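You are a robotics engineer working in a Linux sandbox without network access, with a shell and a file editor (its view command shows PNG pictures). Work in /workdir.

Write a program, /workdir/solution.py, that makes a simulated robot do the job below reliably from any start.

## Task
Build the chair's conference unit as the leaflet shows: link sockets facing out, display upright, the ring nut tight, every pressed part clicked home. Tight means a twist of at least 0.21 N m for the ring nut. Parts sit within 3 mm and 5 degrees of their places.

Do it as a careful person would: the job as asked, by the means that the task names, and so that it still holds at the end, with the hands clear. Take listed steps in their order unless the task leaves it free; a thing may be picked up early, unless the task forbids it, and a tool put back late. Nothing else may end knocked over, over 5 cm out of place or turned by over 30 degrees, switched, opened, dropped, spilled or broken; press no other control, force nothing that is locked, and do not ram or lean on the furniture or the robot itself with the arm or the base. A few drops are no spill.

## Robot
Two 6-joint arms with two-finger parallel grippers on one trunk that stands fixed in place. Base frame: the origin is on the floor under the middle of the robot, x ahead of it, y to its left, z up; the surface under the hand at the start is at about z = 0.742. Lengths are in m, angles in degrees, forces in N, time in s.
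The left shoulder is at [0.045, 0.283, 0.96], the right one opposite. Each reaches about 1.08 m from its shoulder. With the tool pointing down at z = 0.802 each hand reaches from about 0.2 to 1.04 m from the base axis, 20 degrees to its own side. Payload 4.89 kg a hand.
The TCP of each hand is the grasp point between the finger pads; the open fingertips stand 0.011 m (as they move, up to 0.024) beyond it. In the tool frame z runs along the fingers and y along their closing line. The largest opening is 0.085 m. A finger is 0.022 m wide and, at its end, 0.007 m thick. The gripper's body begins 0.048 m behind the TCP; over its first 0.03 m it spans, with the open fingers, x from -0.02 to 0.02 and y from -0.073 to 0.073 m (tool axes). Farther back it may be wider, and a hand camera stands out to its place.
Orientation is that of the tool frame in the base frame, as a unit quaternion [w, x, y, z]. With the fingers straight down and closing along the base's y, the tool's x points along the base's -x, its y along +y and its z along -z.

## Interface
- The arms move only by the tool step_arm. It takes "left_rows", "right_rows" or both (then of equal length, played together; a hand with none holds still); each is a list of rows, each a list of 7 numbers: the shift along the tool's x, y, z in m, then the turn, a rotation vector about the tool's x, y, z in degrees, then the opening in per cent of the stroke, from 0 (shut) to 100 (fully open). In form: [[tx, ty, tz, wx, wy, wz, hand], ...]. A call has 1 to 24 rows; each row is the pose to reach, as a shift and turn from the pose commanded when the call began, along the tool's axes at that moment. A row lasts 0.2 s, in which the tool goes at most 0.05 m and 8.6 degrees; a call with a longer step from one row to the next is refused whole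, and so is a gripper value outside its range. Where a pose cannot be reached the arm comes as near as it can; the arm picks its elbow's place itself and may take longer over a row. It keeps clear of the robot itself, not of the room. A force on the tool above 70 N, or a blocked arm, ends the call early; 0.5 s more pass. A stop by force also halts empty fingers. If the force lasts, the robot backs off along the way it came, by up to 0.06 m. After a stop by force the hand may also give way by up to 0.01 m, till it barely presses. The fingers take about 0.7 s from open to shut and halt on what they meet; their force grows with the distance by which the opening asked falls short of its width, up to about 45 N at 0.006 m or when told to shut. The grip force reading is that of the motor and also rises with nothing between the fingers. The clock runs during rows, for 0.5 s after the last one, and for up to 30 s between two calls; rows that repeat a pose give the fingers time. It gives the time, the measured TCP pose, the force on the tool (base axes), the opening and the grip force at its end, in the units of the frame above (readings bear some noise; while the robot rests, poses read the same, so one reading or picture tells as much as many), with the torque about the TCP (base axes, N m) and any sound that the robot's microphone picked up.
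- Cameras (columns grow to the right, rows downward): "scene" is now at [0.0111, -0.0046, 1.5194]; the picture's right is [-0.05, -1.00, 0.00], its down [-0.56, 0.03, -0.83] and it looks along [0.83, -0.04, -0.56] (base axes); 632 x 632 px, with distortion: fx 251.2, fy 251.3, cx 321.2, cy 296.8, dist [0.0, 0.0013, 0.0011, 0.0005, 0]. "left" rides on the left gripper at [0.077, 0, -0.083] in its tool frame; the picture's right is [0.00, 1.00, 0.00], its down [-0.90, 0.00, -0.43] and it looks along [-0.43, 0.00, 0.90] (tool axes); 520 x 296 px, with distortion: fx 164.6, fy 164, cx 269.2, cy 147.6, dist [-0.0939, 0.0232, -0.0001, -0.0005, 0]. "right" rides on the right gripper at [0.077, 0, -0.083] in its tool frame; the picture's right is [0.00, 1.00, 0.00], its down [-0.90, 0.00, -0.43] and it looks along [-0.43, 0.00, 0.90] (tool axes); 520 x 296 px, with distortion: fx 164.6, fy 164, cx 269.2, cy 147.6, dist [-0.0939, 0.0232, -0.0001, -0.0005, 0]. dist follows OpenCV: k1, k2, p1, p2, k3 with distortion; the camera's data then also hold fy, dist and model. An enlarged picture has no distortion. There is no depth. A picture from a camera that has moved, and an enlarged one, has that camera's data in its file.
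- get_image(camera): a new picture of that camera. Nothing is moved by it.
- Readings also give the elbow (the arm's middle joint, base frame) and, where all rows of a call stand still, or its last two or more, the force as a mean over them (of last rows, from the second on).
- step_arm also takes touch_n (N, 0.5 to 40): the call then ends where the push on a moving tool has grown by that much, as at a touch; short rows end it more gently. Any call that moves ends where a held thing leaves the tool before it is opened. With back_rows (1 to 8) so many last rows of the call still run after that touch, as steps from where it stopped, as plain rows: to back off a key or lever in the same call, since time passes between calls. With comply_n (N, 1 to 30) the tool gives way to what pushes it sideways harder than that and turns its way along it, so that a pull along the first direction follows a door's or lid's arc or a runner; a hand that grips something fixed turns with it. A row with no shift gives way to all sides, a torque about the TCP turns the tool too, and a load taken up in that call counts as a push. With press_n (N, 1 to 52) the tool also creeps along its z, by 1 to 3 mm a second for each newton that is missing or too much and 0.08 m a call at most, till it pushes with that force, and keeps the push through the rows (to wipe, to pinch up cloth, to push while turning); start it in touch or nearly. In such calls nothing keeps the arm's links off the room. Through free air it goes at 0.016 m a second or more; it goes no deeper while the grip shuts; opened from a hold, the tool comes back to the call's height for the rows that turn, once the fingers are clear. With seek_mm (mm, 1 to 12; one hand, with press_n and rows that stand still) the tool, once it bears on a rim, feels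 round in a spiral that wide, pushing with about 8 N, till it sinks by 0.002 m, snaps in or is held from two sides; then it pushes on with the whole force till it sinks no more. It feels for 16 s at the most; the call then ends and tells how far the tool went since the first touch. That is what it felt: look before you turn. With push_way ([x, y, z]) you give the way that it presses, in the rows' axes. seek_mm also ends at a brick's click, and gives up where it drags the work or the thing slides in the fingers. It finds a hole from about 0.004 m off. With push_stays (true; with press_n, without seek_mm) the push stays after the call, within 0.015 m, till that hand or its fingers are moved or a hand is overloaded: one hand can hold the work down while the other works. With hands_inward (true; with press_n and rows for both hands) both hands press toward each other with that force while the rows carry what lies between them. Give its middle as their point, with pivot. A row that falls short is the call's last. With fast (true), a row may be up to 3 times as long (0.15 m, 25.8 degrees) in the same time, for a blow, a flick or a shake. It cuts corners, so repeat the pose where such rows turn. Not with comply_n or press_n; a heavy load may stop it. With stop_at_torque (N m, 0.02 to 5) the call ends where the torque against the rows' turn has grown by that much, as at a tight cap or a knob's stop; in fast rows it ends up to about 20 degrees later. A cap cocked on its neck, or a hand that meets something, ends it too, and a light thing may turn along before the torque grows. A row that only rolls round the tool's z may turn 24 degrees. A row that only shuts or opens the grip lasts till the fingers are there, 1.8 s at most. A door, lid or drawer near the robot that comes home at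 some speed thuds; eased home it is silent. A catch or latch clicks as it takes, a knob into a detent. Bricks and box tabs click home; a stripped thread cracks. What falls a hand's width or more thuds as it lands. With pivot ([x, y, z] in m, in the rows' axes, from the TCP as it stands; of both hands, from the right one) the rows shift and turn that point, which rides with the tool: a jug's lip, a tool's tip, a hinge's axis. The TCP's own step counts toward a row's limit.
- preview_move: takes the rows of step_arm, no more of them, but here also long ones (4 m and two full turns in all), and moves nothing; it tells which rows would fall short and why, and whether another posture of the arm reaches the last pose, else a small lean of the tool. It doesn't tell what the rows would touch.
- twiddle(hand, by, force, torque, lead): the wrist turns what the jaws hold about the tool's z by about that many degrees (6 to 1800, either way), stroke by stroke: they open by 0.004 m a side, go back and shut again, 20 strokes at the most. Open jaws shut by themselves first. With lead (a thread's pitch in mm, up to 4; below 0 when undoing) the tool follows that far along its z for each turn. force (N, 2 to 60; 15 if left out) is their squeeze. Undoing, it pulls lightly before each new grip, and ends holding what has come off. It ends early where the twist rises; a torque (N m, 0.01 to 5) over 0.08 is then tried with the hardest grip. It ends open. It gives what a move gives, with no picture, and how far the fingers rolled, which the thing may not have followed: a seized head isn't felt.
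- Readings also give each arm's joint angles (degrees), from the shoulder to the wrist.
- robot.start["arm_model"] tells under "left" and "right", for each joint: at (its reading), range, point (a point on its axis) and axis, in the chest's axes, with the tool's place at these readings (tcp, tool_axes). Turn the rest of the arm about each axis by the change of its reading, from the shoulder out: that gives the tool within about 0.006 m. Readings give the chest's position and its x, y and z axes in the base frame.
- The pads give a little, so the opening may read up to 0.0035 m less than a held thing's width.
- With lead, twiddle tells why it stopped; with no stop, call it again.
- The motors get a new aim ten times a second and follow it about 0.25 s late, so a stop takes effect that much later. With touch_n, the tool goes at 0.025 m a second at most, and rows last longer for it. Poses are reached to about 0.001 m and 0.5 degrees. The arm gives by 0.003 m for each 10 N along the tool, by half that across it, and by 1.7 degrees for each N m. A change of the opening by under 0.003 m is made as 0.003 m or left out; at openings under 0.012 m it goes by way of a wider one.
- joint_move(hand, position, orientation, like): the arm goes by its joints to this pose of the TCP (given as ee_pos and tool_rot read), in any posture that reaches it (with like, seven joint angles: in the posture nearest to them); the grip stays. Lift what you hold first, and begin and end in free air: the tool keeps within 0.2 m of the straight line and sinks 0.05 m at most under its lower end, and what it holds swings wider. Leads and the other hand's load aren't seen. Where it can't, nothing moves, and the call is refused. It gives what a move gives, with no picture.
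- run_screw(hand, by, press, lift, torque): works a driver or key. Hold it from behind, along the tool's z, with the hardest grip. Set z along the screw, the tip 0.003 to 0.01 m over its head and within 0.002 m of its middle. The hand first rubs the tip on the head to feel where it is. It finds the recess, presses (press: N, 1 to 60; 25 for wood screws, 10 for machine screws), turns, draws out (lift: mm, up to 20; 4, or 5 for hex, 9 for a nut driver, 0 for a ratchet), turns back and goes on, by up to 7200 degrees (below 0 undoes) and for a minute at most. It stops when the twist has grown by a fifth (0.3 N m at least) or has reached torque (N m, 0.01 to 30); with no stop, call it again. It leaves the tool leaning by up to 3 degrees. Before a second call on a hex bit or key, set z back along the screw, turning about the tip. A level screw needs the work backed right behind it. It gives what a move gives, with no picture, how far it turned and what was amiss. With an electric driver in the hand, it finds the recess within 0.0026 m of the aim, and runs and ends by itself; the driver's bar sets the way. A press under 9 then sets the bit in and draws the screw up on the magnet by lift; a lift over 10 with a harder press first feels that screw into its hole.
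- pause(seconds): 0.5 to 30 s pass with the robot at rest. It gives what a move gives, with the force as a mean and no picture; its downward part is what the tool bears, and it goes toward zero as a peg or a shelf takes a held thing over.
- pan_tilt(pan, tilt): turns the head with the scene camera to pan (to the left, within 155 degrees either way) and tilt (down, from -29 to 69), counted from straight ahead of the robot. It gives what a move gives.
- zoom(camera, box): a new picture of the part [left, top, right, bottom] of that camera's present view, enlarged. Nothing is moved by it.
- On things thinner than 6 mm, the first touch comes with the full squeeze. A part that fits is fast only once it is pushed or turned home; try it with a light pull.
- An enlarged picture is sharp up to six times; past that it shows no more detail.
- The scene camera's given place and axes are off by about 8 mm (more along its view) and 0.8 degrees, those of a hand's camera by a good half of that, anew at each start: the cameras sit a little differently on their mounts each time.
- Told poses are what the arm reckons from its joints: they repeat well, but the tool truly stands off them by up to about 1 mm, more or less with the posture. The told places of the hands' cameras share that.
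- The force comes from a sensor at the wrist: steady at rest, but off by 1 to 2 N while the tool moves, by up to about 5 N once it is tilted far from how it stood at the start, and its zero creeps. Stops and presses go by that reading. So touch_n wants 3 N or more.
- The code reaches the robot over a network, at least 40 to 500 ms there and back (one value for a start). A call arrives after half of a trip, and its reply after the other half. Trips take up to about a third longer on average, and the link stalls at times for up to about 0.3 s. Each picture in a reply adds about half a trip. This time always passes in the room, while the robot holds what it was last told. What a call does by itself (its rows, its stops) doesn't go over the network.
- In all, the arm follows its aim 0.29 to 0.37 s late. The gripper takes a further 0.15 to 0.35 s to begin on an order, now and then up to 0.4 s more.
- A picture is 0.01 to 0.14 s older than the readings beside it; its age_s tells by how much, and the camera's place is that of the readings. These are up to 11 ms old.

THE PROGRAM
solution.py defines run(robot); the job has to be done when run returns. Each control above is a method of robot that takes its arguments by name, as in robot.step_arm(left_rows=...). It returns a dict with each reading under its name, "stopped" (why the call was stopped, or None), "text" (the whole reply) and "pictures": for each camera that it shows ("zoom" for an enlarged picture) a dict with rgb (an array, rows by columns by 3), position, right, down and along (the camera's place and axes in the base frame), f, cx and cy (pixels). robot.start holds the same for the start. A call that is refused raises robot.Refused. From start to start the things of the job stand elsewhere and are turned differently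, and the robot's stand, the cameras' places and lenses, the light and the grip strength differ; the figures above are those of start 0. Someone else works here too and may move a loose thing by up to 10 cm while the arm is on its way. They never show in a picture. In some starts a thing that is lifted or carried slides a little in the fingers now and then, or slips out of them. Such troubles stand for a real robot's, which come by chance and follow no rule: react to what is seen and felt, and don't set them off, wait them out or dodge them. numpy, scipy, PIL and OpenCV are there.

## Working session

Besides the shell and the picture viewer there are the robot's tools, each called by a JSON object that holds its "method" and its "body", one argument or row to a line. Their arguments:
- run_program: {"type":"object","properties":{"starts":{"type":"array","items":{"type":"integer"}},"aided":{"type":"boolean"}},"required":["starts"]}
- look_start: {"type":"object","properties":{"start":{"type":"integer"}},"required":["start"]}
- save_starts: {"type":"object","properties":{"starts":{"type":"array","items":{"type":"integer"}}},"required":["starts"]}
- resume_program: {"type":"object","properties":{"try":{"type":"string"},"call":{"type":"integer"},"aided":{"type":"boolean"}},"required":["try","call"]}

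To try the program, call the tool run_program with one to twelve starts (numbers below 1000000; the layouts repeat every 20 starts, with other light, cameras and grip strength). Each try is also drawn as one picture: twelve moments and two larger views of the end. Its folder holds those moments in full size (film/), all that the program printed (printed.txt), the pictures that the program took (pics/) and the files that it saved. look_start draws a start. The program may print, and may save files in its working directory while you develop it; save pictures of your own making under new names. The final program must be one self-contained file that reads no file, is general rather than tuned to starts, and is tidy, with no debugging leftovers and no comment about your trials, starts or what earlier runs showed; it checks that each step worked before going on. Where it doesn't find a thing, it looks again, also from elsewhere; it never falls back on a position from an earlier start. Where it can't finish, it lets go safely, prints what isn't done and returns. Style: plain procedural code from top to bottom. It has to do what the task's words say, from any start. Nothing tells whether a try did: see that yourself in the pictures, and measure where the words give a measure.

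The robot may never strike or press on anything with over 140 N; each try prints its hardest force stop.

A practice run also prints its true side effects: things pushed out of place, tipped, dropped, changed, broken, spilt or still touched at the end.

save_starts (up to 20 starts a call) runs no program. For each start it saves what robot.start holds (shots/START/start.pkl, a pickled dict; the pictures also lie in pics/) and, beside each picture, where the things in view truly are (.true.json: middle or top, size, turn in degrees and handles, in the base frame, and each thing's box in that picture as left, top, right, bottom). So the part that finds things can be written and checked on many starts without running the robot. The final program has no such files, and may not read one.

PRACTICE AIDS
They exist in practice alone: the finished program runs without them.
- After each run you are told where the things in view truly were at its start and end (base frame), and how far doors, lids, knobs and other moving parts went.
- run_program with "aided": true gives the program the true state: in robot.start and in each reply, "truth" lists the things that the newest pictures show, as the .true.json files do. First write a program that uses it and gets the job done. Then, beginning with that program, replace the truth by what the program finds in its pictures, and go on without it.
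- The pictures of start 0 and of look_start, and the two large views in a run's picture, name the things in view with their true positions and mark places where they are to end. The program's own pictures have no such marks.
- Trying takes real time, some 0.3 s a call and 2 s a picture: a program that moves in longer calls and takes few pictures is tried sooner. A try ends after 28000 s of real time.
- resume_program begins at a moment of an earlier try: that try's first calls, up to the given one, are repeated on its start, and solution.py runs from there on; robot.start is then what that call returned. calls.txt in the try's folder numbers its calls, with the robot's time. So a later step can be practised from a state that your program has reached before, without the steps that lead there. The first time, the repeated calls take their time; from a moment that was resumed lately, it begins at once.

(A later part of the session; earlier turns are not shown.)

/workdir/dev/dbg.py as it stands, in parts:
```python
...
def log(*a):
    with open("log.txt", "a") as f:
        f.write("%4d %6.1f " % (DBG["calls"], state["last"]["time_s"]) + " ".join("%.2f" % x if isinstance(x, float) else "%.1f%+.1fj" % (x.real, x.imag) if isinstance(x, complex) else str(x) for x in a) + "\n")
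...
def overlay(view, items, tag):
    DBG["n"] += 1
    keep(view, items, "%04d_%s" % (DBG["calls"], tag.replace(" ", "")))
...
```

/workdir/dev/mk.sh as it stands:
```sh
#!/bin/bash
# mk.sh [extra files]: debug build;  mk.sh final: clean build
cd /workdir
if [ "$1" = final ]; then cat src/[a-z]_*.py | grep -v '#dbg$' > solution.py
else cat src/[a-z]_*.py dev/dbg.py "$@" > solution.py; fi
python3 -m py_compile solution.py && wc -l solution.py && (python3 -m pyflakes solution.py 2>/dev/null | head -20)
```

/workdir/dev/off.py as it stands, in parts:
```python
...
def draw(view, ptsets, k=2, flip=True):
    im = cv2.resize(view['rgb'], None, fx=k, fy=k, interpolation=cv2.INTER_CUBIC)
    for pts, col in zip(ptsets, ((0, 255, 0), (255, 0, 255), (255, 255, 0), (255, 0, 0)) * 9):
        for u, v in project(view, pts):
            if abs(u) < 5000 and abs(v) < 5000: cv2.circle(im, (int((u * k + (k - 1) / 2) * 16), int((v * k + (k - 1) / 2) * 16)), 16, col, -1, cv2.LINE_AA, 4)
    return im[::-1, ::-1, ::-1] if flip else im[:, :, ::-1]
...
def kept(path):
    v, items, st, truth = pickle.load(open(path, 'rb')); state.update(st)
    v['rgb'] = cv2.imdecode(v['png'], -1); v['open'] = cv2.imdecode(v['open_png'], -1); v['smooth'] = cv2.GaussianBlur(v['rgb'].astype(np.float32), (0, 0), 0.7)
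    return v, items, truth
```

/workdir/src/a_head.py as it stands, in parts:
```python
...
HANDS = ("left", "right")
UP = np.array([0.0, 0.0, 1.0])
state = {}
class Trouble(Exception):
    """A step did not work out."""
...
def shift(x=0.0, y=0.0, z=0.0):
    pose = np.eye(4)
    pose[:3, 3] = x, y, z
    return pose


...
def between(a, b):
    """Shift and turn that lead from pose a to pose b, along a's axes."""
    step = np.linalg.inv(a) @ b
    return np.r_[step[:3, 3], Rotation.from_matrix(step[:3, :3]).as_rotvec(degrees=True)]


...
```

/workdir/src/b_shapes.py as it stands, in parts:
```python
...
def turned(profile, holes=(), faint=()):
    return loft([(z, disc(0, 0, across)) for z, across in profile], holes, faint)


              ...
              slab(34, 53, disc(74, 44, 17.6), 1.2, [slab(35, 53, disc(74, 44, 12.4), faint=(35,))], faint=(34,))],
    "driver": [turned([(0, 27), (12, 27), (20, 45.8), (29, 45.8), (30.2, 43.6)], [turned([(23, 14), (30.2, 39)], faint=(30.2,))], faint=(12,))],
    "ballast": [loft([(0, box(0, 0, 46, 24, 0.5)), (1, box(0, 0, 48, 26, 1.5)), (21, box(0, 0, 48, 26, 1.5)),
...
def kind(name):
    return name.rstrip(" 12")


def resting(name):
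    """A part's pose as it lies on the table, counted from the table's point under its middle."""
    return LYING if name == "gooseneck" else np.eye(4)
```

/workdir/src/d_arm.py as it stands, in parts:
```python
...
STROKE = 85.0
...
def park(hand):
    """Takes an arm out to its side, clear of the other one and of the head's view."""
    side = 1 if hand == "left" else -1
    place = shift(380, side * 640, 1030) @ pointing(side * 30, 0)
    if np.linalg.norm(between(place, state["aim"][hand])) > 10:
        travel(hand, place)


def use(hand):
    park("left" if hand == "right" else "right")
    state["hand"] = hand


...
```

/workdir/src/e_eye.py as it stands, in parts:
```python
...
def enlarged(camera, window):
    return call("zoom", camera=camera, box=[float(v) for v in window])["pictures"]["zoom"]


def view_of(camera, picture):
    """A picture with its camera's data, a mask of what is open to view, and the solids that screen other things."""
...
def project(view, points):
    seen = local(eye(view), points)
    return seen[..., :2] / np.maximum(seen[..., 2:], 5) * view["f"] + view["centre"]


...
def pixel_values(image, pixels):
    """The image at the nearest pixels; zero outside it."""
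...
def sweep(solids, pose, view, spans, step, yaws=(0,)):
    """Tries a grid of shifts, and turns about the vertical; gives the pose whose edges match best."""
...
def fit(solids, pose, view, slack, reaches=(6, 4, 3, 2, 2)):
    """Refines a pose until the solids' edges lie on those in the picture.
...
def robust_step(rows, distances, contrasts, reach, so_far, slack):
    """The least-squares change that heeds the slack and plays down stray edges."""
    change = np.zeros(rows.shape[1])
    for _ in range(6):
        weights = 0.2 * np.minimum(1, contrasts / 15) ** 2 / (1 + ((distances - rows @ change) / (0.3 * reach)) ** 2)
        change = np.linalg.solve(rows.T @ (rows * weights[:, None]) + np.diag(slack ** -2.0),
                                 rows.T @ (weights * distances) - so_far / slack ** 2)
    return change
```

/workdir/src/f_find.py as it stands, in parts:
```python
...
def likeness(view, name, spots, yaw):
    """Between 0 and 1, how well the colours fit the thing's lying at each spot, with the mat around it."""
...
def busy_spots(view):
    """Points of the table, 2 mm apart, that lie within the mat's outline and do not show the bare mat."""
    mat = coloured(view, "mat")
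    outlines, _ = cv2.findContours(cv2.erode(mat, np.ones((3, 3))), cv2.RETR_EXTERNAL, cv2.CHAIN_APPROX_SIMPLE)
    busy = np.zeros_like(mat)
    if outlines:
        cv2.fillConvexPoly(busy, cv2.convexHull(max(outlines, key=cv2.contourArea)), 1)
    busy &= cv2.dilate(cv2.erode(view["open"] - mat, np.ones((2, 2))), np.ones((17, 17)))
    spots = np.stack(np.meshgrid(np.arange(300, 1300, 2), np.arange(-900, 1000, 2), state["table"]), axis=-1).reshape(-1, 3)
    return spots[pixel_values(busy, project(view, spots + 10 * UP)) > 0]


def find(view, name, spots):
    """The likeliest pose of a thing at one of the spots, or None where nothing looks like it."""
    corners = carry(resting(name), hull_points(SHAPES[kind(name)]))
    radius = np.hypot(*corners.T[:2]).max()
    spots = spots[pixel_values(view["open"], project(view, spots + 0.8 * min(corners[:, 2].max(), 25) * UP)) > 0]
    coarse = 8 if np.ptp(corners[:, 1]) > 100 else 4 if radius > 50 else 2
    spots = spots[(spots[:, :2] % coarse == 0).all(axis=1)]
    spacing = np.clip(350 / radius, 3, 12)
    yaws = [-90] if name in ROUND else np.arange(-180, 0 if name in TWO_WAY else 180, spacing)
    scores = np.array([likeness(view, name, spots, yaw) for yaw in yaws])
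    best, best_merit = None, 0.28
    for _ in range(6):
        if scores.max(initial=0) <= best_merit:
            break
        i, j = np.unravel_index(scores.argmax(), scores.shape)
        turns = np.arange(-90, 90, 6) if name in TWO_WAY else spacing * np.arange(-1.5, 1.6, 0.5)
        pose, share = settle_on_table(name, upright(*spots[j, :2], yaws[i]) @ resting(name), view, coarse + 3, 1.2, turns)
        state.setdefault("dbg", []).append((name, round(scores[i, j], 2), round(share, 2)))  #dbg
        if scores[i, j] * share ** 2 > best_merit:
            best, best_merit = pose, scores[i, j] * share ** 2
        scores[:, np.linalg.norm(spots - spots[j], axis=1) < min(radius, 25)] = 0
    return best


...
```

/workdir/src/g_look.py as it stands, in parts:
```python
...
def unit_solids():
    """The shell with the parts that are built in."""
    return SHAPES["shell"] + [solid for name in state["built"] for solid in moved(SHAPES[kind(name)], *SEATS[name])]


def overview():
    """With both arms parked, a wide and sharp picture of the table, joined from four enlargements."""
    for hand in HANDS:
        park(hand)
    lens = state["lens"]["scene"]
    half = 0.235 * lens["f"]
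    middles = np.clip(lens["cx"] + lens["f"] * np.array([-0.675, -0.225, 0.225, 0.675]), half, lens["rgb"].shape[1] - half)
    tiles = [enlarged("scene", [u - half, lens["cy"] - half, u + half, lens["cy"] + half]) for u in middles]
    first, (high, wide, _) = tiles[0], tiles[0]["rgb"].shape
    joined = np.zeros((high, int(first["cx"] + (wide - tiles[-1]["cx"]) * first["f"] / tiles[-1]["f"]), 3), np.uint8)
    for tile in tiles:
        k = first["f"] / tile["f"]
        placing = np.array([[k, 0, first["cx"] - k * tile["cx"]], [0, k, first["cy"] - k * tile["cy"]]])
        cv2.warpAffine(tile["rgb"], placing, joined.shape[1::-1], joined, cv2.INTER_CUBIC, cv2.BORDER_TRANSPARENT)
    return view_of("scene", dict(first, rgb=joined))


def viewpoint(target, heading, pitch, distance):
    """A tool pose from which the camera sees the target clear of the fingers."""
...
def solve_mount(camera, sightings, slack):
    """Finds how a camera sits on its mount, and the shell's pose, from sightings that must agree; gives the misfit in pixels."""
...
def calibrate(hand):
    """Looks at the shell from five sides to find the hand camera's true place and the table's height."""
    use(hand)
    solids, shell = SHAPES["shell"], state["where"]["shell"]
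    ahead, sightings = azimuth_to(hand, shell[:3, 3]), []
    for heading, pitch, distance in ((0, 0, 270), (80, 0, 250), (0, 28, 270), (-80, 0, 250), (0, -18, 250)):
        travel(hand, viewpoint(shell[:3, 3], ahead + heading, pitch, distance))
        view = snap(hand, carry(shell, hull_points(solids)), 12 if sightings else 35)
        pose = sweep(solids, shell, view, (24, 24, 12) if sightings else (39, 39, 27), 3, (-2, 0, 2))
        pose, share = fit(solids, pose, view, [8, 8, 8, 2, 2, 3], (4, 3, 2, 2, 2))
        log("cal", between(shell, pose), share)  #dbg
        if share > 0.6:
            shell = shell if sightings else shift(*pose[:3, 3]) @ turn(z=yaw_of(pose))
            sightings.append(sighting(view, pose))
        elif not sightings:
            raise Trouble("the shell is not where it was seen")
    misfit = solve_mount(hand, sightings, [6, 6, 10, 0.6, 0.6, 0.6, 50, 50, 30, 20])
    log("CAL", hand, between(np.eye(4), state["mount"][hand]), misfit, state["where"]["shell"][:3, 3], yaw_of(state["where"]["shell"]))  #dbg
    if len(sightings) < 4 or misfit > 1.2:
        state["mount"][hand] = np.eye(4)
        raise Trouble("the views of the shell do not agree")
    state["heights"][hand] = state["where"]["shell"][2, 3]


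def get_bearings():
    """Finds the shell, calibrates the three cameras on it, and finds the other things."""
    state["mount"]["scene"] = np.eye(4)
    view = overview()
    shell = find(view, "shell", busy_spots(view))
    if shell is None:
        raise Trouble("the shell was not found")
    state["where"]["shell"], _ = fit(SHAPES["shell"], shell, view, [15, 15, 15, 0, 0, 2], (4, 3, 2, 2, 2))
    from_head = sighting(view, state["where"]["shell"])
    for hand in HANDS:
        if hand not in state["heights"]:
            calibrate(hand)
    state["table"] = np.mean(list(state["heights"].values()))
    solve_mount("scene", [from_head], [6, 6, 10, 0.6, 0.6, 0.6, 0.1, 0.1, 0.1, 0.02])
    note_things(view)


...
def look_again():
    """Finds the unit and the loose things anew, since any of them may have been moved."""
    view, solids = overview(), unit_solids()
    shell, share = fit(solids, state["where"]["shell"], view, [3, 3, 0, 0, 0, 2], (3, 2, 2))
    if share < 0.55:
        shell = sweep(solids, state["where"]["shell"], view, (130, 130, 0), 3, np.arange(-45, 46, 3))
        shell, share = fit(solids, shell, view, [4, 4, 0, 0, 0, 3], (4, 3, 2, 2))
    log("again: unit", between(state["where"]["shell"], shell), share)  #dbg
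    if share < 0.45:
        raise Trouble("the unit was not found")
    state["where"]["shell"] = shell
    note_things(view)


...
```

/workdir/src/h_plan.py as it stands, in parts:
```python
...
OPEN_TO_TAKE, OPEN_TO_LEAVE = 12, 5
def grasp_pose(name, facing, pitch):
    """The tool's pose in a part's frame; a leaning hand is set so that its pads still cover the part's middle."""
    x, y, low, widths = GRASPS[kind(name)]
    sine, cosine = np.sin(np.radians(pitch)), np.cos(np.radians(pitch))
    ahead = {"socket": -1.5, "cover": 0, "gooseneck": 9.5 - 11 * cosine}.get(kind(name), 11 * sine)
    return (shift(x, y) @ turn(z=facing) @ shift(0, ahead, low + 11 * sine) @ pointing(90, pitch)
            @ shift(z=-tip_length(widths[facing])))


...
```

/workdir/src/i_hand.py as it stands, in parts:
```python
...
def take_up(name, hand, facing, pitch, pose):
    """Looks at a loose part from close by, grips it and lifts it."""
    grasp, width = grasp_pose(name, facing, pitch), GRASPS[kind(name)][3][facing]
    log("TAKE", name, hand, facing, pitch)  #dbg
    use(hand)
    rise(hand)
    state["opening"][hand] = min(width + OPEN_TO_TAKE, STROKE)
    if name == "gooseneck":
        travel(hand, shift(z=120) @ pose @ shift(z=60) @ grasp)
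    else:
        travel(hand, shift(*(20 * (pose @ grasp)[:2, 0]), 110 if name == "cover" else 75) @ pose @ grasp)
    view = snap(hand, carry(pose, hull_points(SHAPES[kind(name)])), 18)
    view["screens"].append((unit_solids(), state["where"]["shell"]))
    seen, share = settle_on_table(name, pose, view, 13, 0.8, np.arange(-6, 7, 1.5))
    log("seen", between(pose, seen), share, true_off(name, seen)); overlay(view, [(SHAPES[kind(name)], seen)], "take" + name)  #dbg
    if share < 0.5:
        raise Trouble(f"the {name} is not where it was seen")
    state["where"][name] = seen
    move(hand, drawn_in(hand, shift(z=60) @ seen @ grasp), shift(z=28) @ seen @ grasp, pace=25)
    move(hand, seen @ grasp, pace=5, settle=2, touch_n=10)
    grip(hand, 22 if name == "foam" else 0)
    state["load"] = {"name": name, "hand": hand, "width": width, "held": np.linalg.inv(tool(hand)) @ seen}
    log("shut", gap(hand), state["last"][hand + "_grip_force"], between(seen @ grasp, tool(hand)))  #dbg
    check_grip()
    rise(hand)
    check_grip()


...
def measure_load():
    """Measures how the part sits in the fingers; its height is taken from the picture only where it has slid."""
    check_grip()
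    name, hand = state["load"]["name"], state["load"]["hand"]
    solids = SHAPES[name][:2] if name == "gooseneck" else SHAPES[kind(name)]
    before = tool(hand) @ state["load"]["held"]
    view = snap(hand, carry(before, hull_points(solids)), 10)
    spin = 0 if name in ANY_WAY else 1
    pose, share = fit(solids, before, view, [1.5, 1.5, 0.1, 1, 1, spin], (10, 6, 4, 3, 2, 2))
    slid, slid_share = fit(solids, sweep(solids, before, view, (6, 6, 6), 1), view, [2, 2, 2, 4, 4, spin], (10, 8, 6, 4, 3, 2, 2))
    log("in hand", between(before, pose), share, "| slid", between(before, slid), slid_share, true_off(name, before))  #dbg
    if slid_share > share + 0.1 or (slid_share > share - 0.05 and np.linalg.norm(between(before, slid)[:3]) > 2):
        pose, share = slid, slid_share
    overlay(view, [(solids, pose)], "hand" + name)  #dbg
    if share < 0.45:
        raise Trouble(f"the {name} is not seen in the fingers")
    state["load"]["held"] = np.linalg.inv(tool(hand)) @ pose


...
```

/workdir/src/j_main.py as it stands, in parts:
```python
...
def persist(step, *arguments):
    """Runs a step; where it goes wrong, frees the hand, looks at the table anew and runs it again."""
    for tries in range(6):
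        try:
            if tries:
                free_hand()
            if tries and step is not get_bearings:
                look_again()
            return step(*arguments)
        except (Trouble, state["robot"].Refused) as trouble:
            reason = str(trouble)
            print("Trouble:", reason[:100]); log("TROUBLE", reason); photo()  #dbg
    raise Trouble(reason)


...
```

View /workdir/pics/m.png

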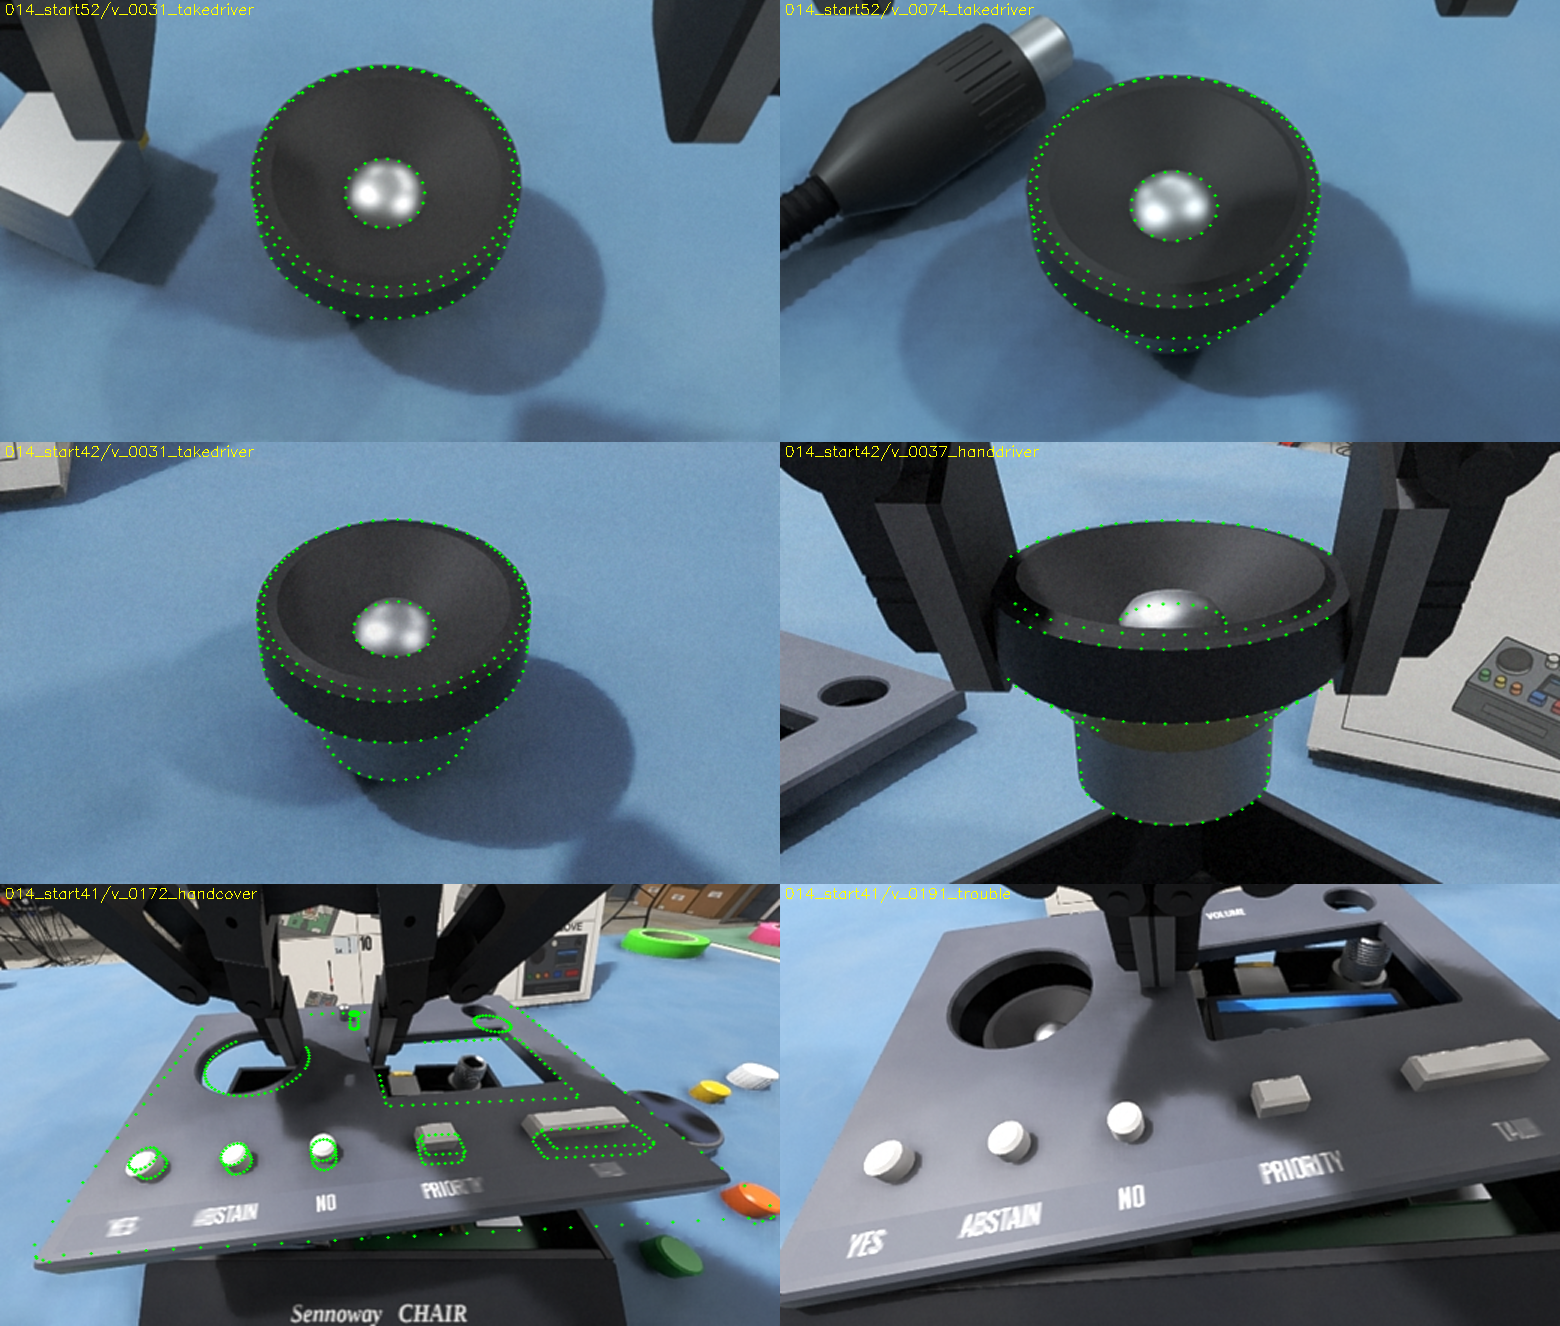

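View /workdir/pics/m1.png

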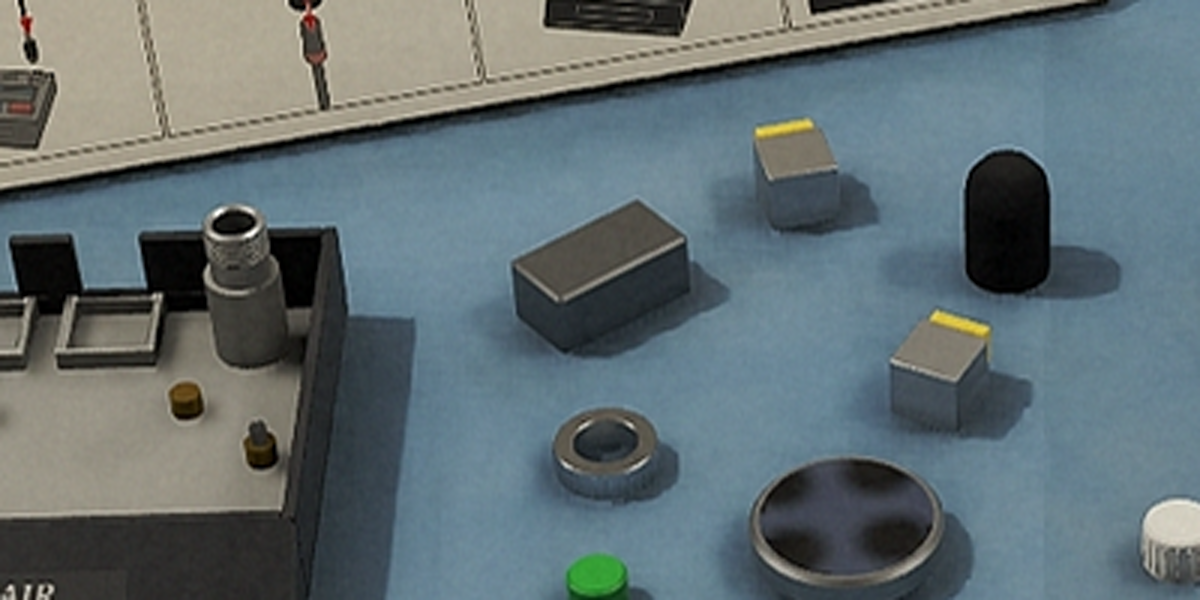

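```bash
cd /workdir && python3 - <<'EOF'
exec(open('/workdir/dev/off.py').read())
v,items,t=kept(glob.glob('/workdir/runs/014_start47/v_0029_things.pkl')[0])
spots=busy_spots(v)
yaws=np.arange(-180,0,12)
sc=np.array([likeness(v,'ballast',spots,y) for y in yaws]).max(axis=0)
print(len(spots), sc[np.linalg.norm(spots[:,:2]-[931,219],axis=1)<10].max())
v['rgb']=(v['rgb']*(0.6+0.4*v['open'][...,None])).astype(np.uint8)
cv2.imwrite('/workdir/pics/m1.png',cv2.resize(draw(v,[spots[sc>0.9]],1,False),None,fx=0.7,fy=0.7))
EOF
```

```text
13464 1.0
```

View /workdir/pics/m1.png

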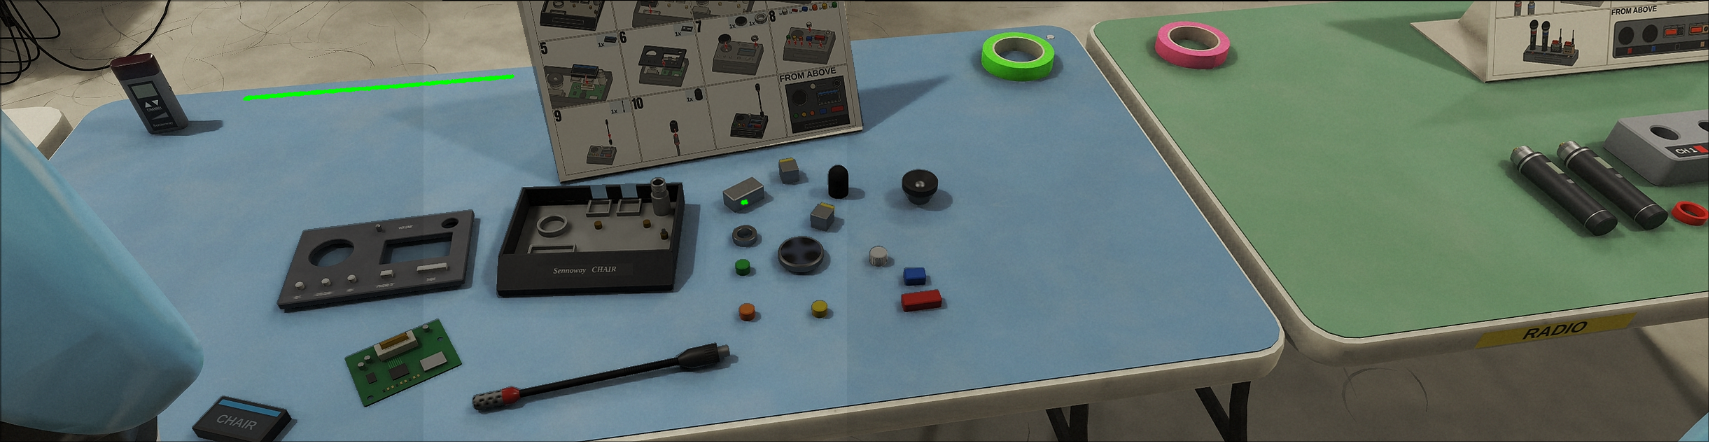

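```bash
cd /workdir && cat > dev/ed.py <<'EOF'
import glob
def sub(old, new, count=1):
    hits = [p for p in sorted(glob.glob('/workdir/src/*.py')) + ['/workdir/dev/dbg.py'] if old in open(p).read()]
    assert len(hits) == 1 and (count == 0 or open(hits[0]).read().count(old) == count), (hits, old)
    s = open(hits[0]).read().replace(old, new); open(hits[0], 'w').write(s)
def func(name, new):
    hits = [p for p in sorted(glob.glob('/workdir/src/*.py')) if '\ndef %s(' % name in open(p).read()]
    assert len(hits) == 1, (name, hits)
    s = open(hits[0]).read(); a = s.index('\ndef %s(' % name) + 1; b = s.find('\n\n\n', a); b = len(s) if b < 0 else b + 3
    open(hits[0], 'w').write(s[:a] + (new.strip('\n') + ('\n\n\n' if s[b - 3:b] == '\n\n\n' else '\n') if new else '') + s[b:])
EOF
python3 - <<'EOF'
exec(open('/workdir/dev/ed.py').read())
sub('''[turned([(0, 27), (12, 27), (20, 45.8), (29, 45.8), (30.2, 43.6)], [turned([(23, 14), (30.2, 39)], faint=(30.2,))], faint=(12,))],''',
'''[turned([(0, 27), (12, 27), (20, 45.8), (29, 45.8), (30.1, 43.6), (30.2, 40)], faint=(12, 20, 29, 30.1, 30.2),
                      holes=[turned([(23, 14), (30.2, 39)], faint=(30.2,))])],''')
sub('''    busy &= cv2.dilate(cv2.erode(view["open"] - mat, np.ones((2, 2))), np.ones((17, 17)))
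    spots = np.stack(np.meshgrid(np.arange(300, 1300, 2), np.arange(-900, 1000, 2), state["table"]), axis=-1).reshape(-1, 3)
''','''    spots = np.stack(np.meshgrid(np.arange(300, 1300, 2), np.arange(-900, 1000, 2), state["table"]), axis=-1).reshape(-1, 3)
    spots = spots[pixel_values(busy, project(view, spots + 40 * UP)) > 0]
    busy &= cv2.dilate(cv2.erode(view["open"] - mat, np.ones((2, 2))), np.ones((17, 17)))
''')
sub('''    for _ in range(6):
        if scores.max(initial=0)''','''    for _ in range(12):
        if scores.max(initial=0)''')
func('overview','''
def overview():
    """With both arms parked, a wide and sharp picture of the table, joined from eight enlargements."""
    for hand in HANDS:
        park(hand)
    lens = state["lens"]["scene"]
    half = 0.235 * lens["f"]
    tiles = [enlarged("scene", [u - half, v - half, u + half, v + half]) for v in lens["cy"] + lens["f"] * np.array([0, 0.25])
             for u in lens["cx"] + lens["f"] * np.array([-0.675, -0.225, 0.225, 0.675])]
    first, last = tiles[0], tiles[-1]
    size = [first["cx"], first["cy"]] + np.subtract(last["rgb"].shape[1::-1], [last["cx"], last["cy"]]) * first["f"] / last["f"]
    joined = np.zeros((int(size[1]), int(size[0]), 3), np.uint8)
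    for tile in reversed(tiles):
        k = first["f"] / tile["f"]
        placing = np.array([[k, 0, first["cx"] - k * tile["cx"]], [0, k, first["cy"] - k * tile["cy"]]])
        cv2.warpAffine(tile["rgb"], placing, joined.shape[1::-1], joined, cv2.INTER_CUBIC, cv2.BORDER_TRANSPARENT)
    return view_of("scene", dict(first, rgb=joined))
''')
sub("((0, 0, 270), (80, 0, 250), (0, 28, 270), (-80, 0, 250), (0, -18, 250))","((0, 0, 280), (80, 0, 180), (0, 28, 180), (-80, 0, 180), (0, -12, 190))")
sub('''log("cal", between(shell, pose), share)  #dbg''','''log("cal", between(shell, pose), share); overlay(view, [(solids, pose)], "cal")  #dbg''')
sub('''    ahead = {"socket": -1.5, "cover": 0, "gooseneck": 9.5 - 11 * cosine}.get(kind(name), 11 * sine)''',
'''    ahead = {"socket": -1.5, "cover": np.interp(pitch, [10, 20, 40], [0, 6, 9.5]),
             "gooseneck": 9.5 - 11 * cosine}.get(kind(name), 11 * sine)''')
sub('''    state["hand"] = hand
''','''    state["hand"], state["table"] = hand, state["heights"].get(hand, state["table"])
''')
sub('''    state["table"] = np.mean(list(state["heights"].values()))
''','')
sub('''    state["heights"][hand] = state["where"]["shell"][2, 3]''','''    state["heights"][hand] = state["heights"]["scene"] = state["where"]["shell"][2, 3]''')
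sub('''    solve_mount("scene", [from_head]''','''    state["table"] = state["heights"]["scene"]
    solve_mount("scene", [from_head]''')
sub('''    view, solids = overview(), unit_solids()
''','''    view, solids = overview(), unit_solids()
    state["table"] = state["where"]["shell"][2, 3] = state["heights"]["scene"]
''')
sub('''    state["opening"][hand] = min(width + OPEN_TO_TAKE, STROKE)
''','''    pose = shift(z=state["table"] + (resting(name) - pose)[2, 3]) @ pose
    state["opening"][hand] = min(width + OPEN_TO_TAKE, STROKE)
''')
sub('''    if share < 0.5:
        raise Trouble(f"the {name} is not where''','''    if share < 0.38:
        raise Trouble(f"the {name} is not where''')
sub('''    slid, slid_share = fit(solids, sweep(solids, before, view, (6, 6, 6), 1), view, [2, 2, 2, 4, 4, spin], (10, 8, 6, 4, 3, 2, 2))''',
'''    slid = sweep(solids, before, view, (6, 6, 6), 1, np.arange(-9, 10, 1.5) if spin else (0,))
    slid, slid_share = fit(solids, slid, view, [2, 2, 2, 4, 4, spin], (10, 8, 6, 4, 3, 2, 2))''')
sub("state.setdefault(\"dbg\", []).append((name, round(scores[i, j], 2), round(share, 2)))","state.setdefault(\"dbg\", []).append((name, round(float(scores[i, j]), 2), round(share, 2)))")
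sub("for tries in range(6):","for tries in range(4):")
EOF
rm dev/NUT; dev/mk.sh; cat > dev/bias.py <<'EOF'
import sys, re, glob, numpy as np
# final lateral offset of the first successful push, per part
for d in sys.argv[1:]:
    L = open(d + '/log.txt').read().split('\n'); out = []
    for i, l in enumerate(L):
        if ' TAKE ' in l: who = l[17:]
        if ' peck ' in l:
            v = re.findall(r'\[([^\]]*)\]', L[i - 1]); off = np.array(v[0].split(), float)
            out.append('%s%s(%.1f %.1f %.1f)' % (who[:4] + who.split()[-3][0].upper() if ' peck 0 ' in l else '+', '', *off))
    print(d, ' '.join(out))
EOF
python3 dev/bias.py runs/014*
```

```text
1404 solution.py
runs/014_start41 drivR(0.8 0.5 0.8) ballR(-1.4 -1.3 -0.3) sockR(0.7 -0.1 0.1) sockR(0.9 0.2 -0.2) boarL(-0.1 0.0 0.1) dispL(0.4 -0.3 4.1) coveL(0.6 0.1 7.0) +(-0.0 0.1 6.8) +(0.8 -0.4 6.5) +(0.4 -1.6 6.3)
runs/014_start42 drivR(-0.1 0.2 1.0) ballR(-0.3 -1.4 4.9) +(-1.5 -1.3 0.2) sockL(0.2 0.3 0.1) sockR(-0.2 -0.6 0.9) boarL(0.4 0.2 -0.2) dispL(0.6 -0.1 4.2) coveL(-0.4 0.0 -0.4) grilL(0.3 -0.1 1.6) nut L(0.2 0.3 5.4) knobL(0.1 -0.1 -0.1) red L(0.6 -0.1 -1.9) blueR(0.1 -0.1 -0.2) oranR(-0.8 -0.6 0.9) yellL(-0.7 0.2 0.6) greeL(0.3 0.5 -0.3) goosL(-0.0 0.2 1.8) foamL(0.3 -1.0 -0.6)
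runs/014_start47 drivL(0.3 0.2 0.7)
runs/014_start52 
```

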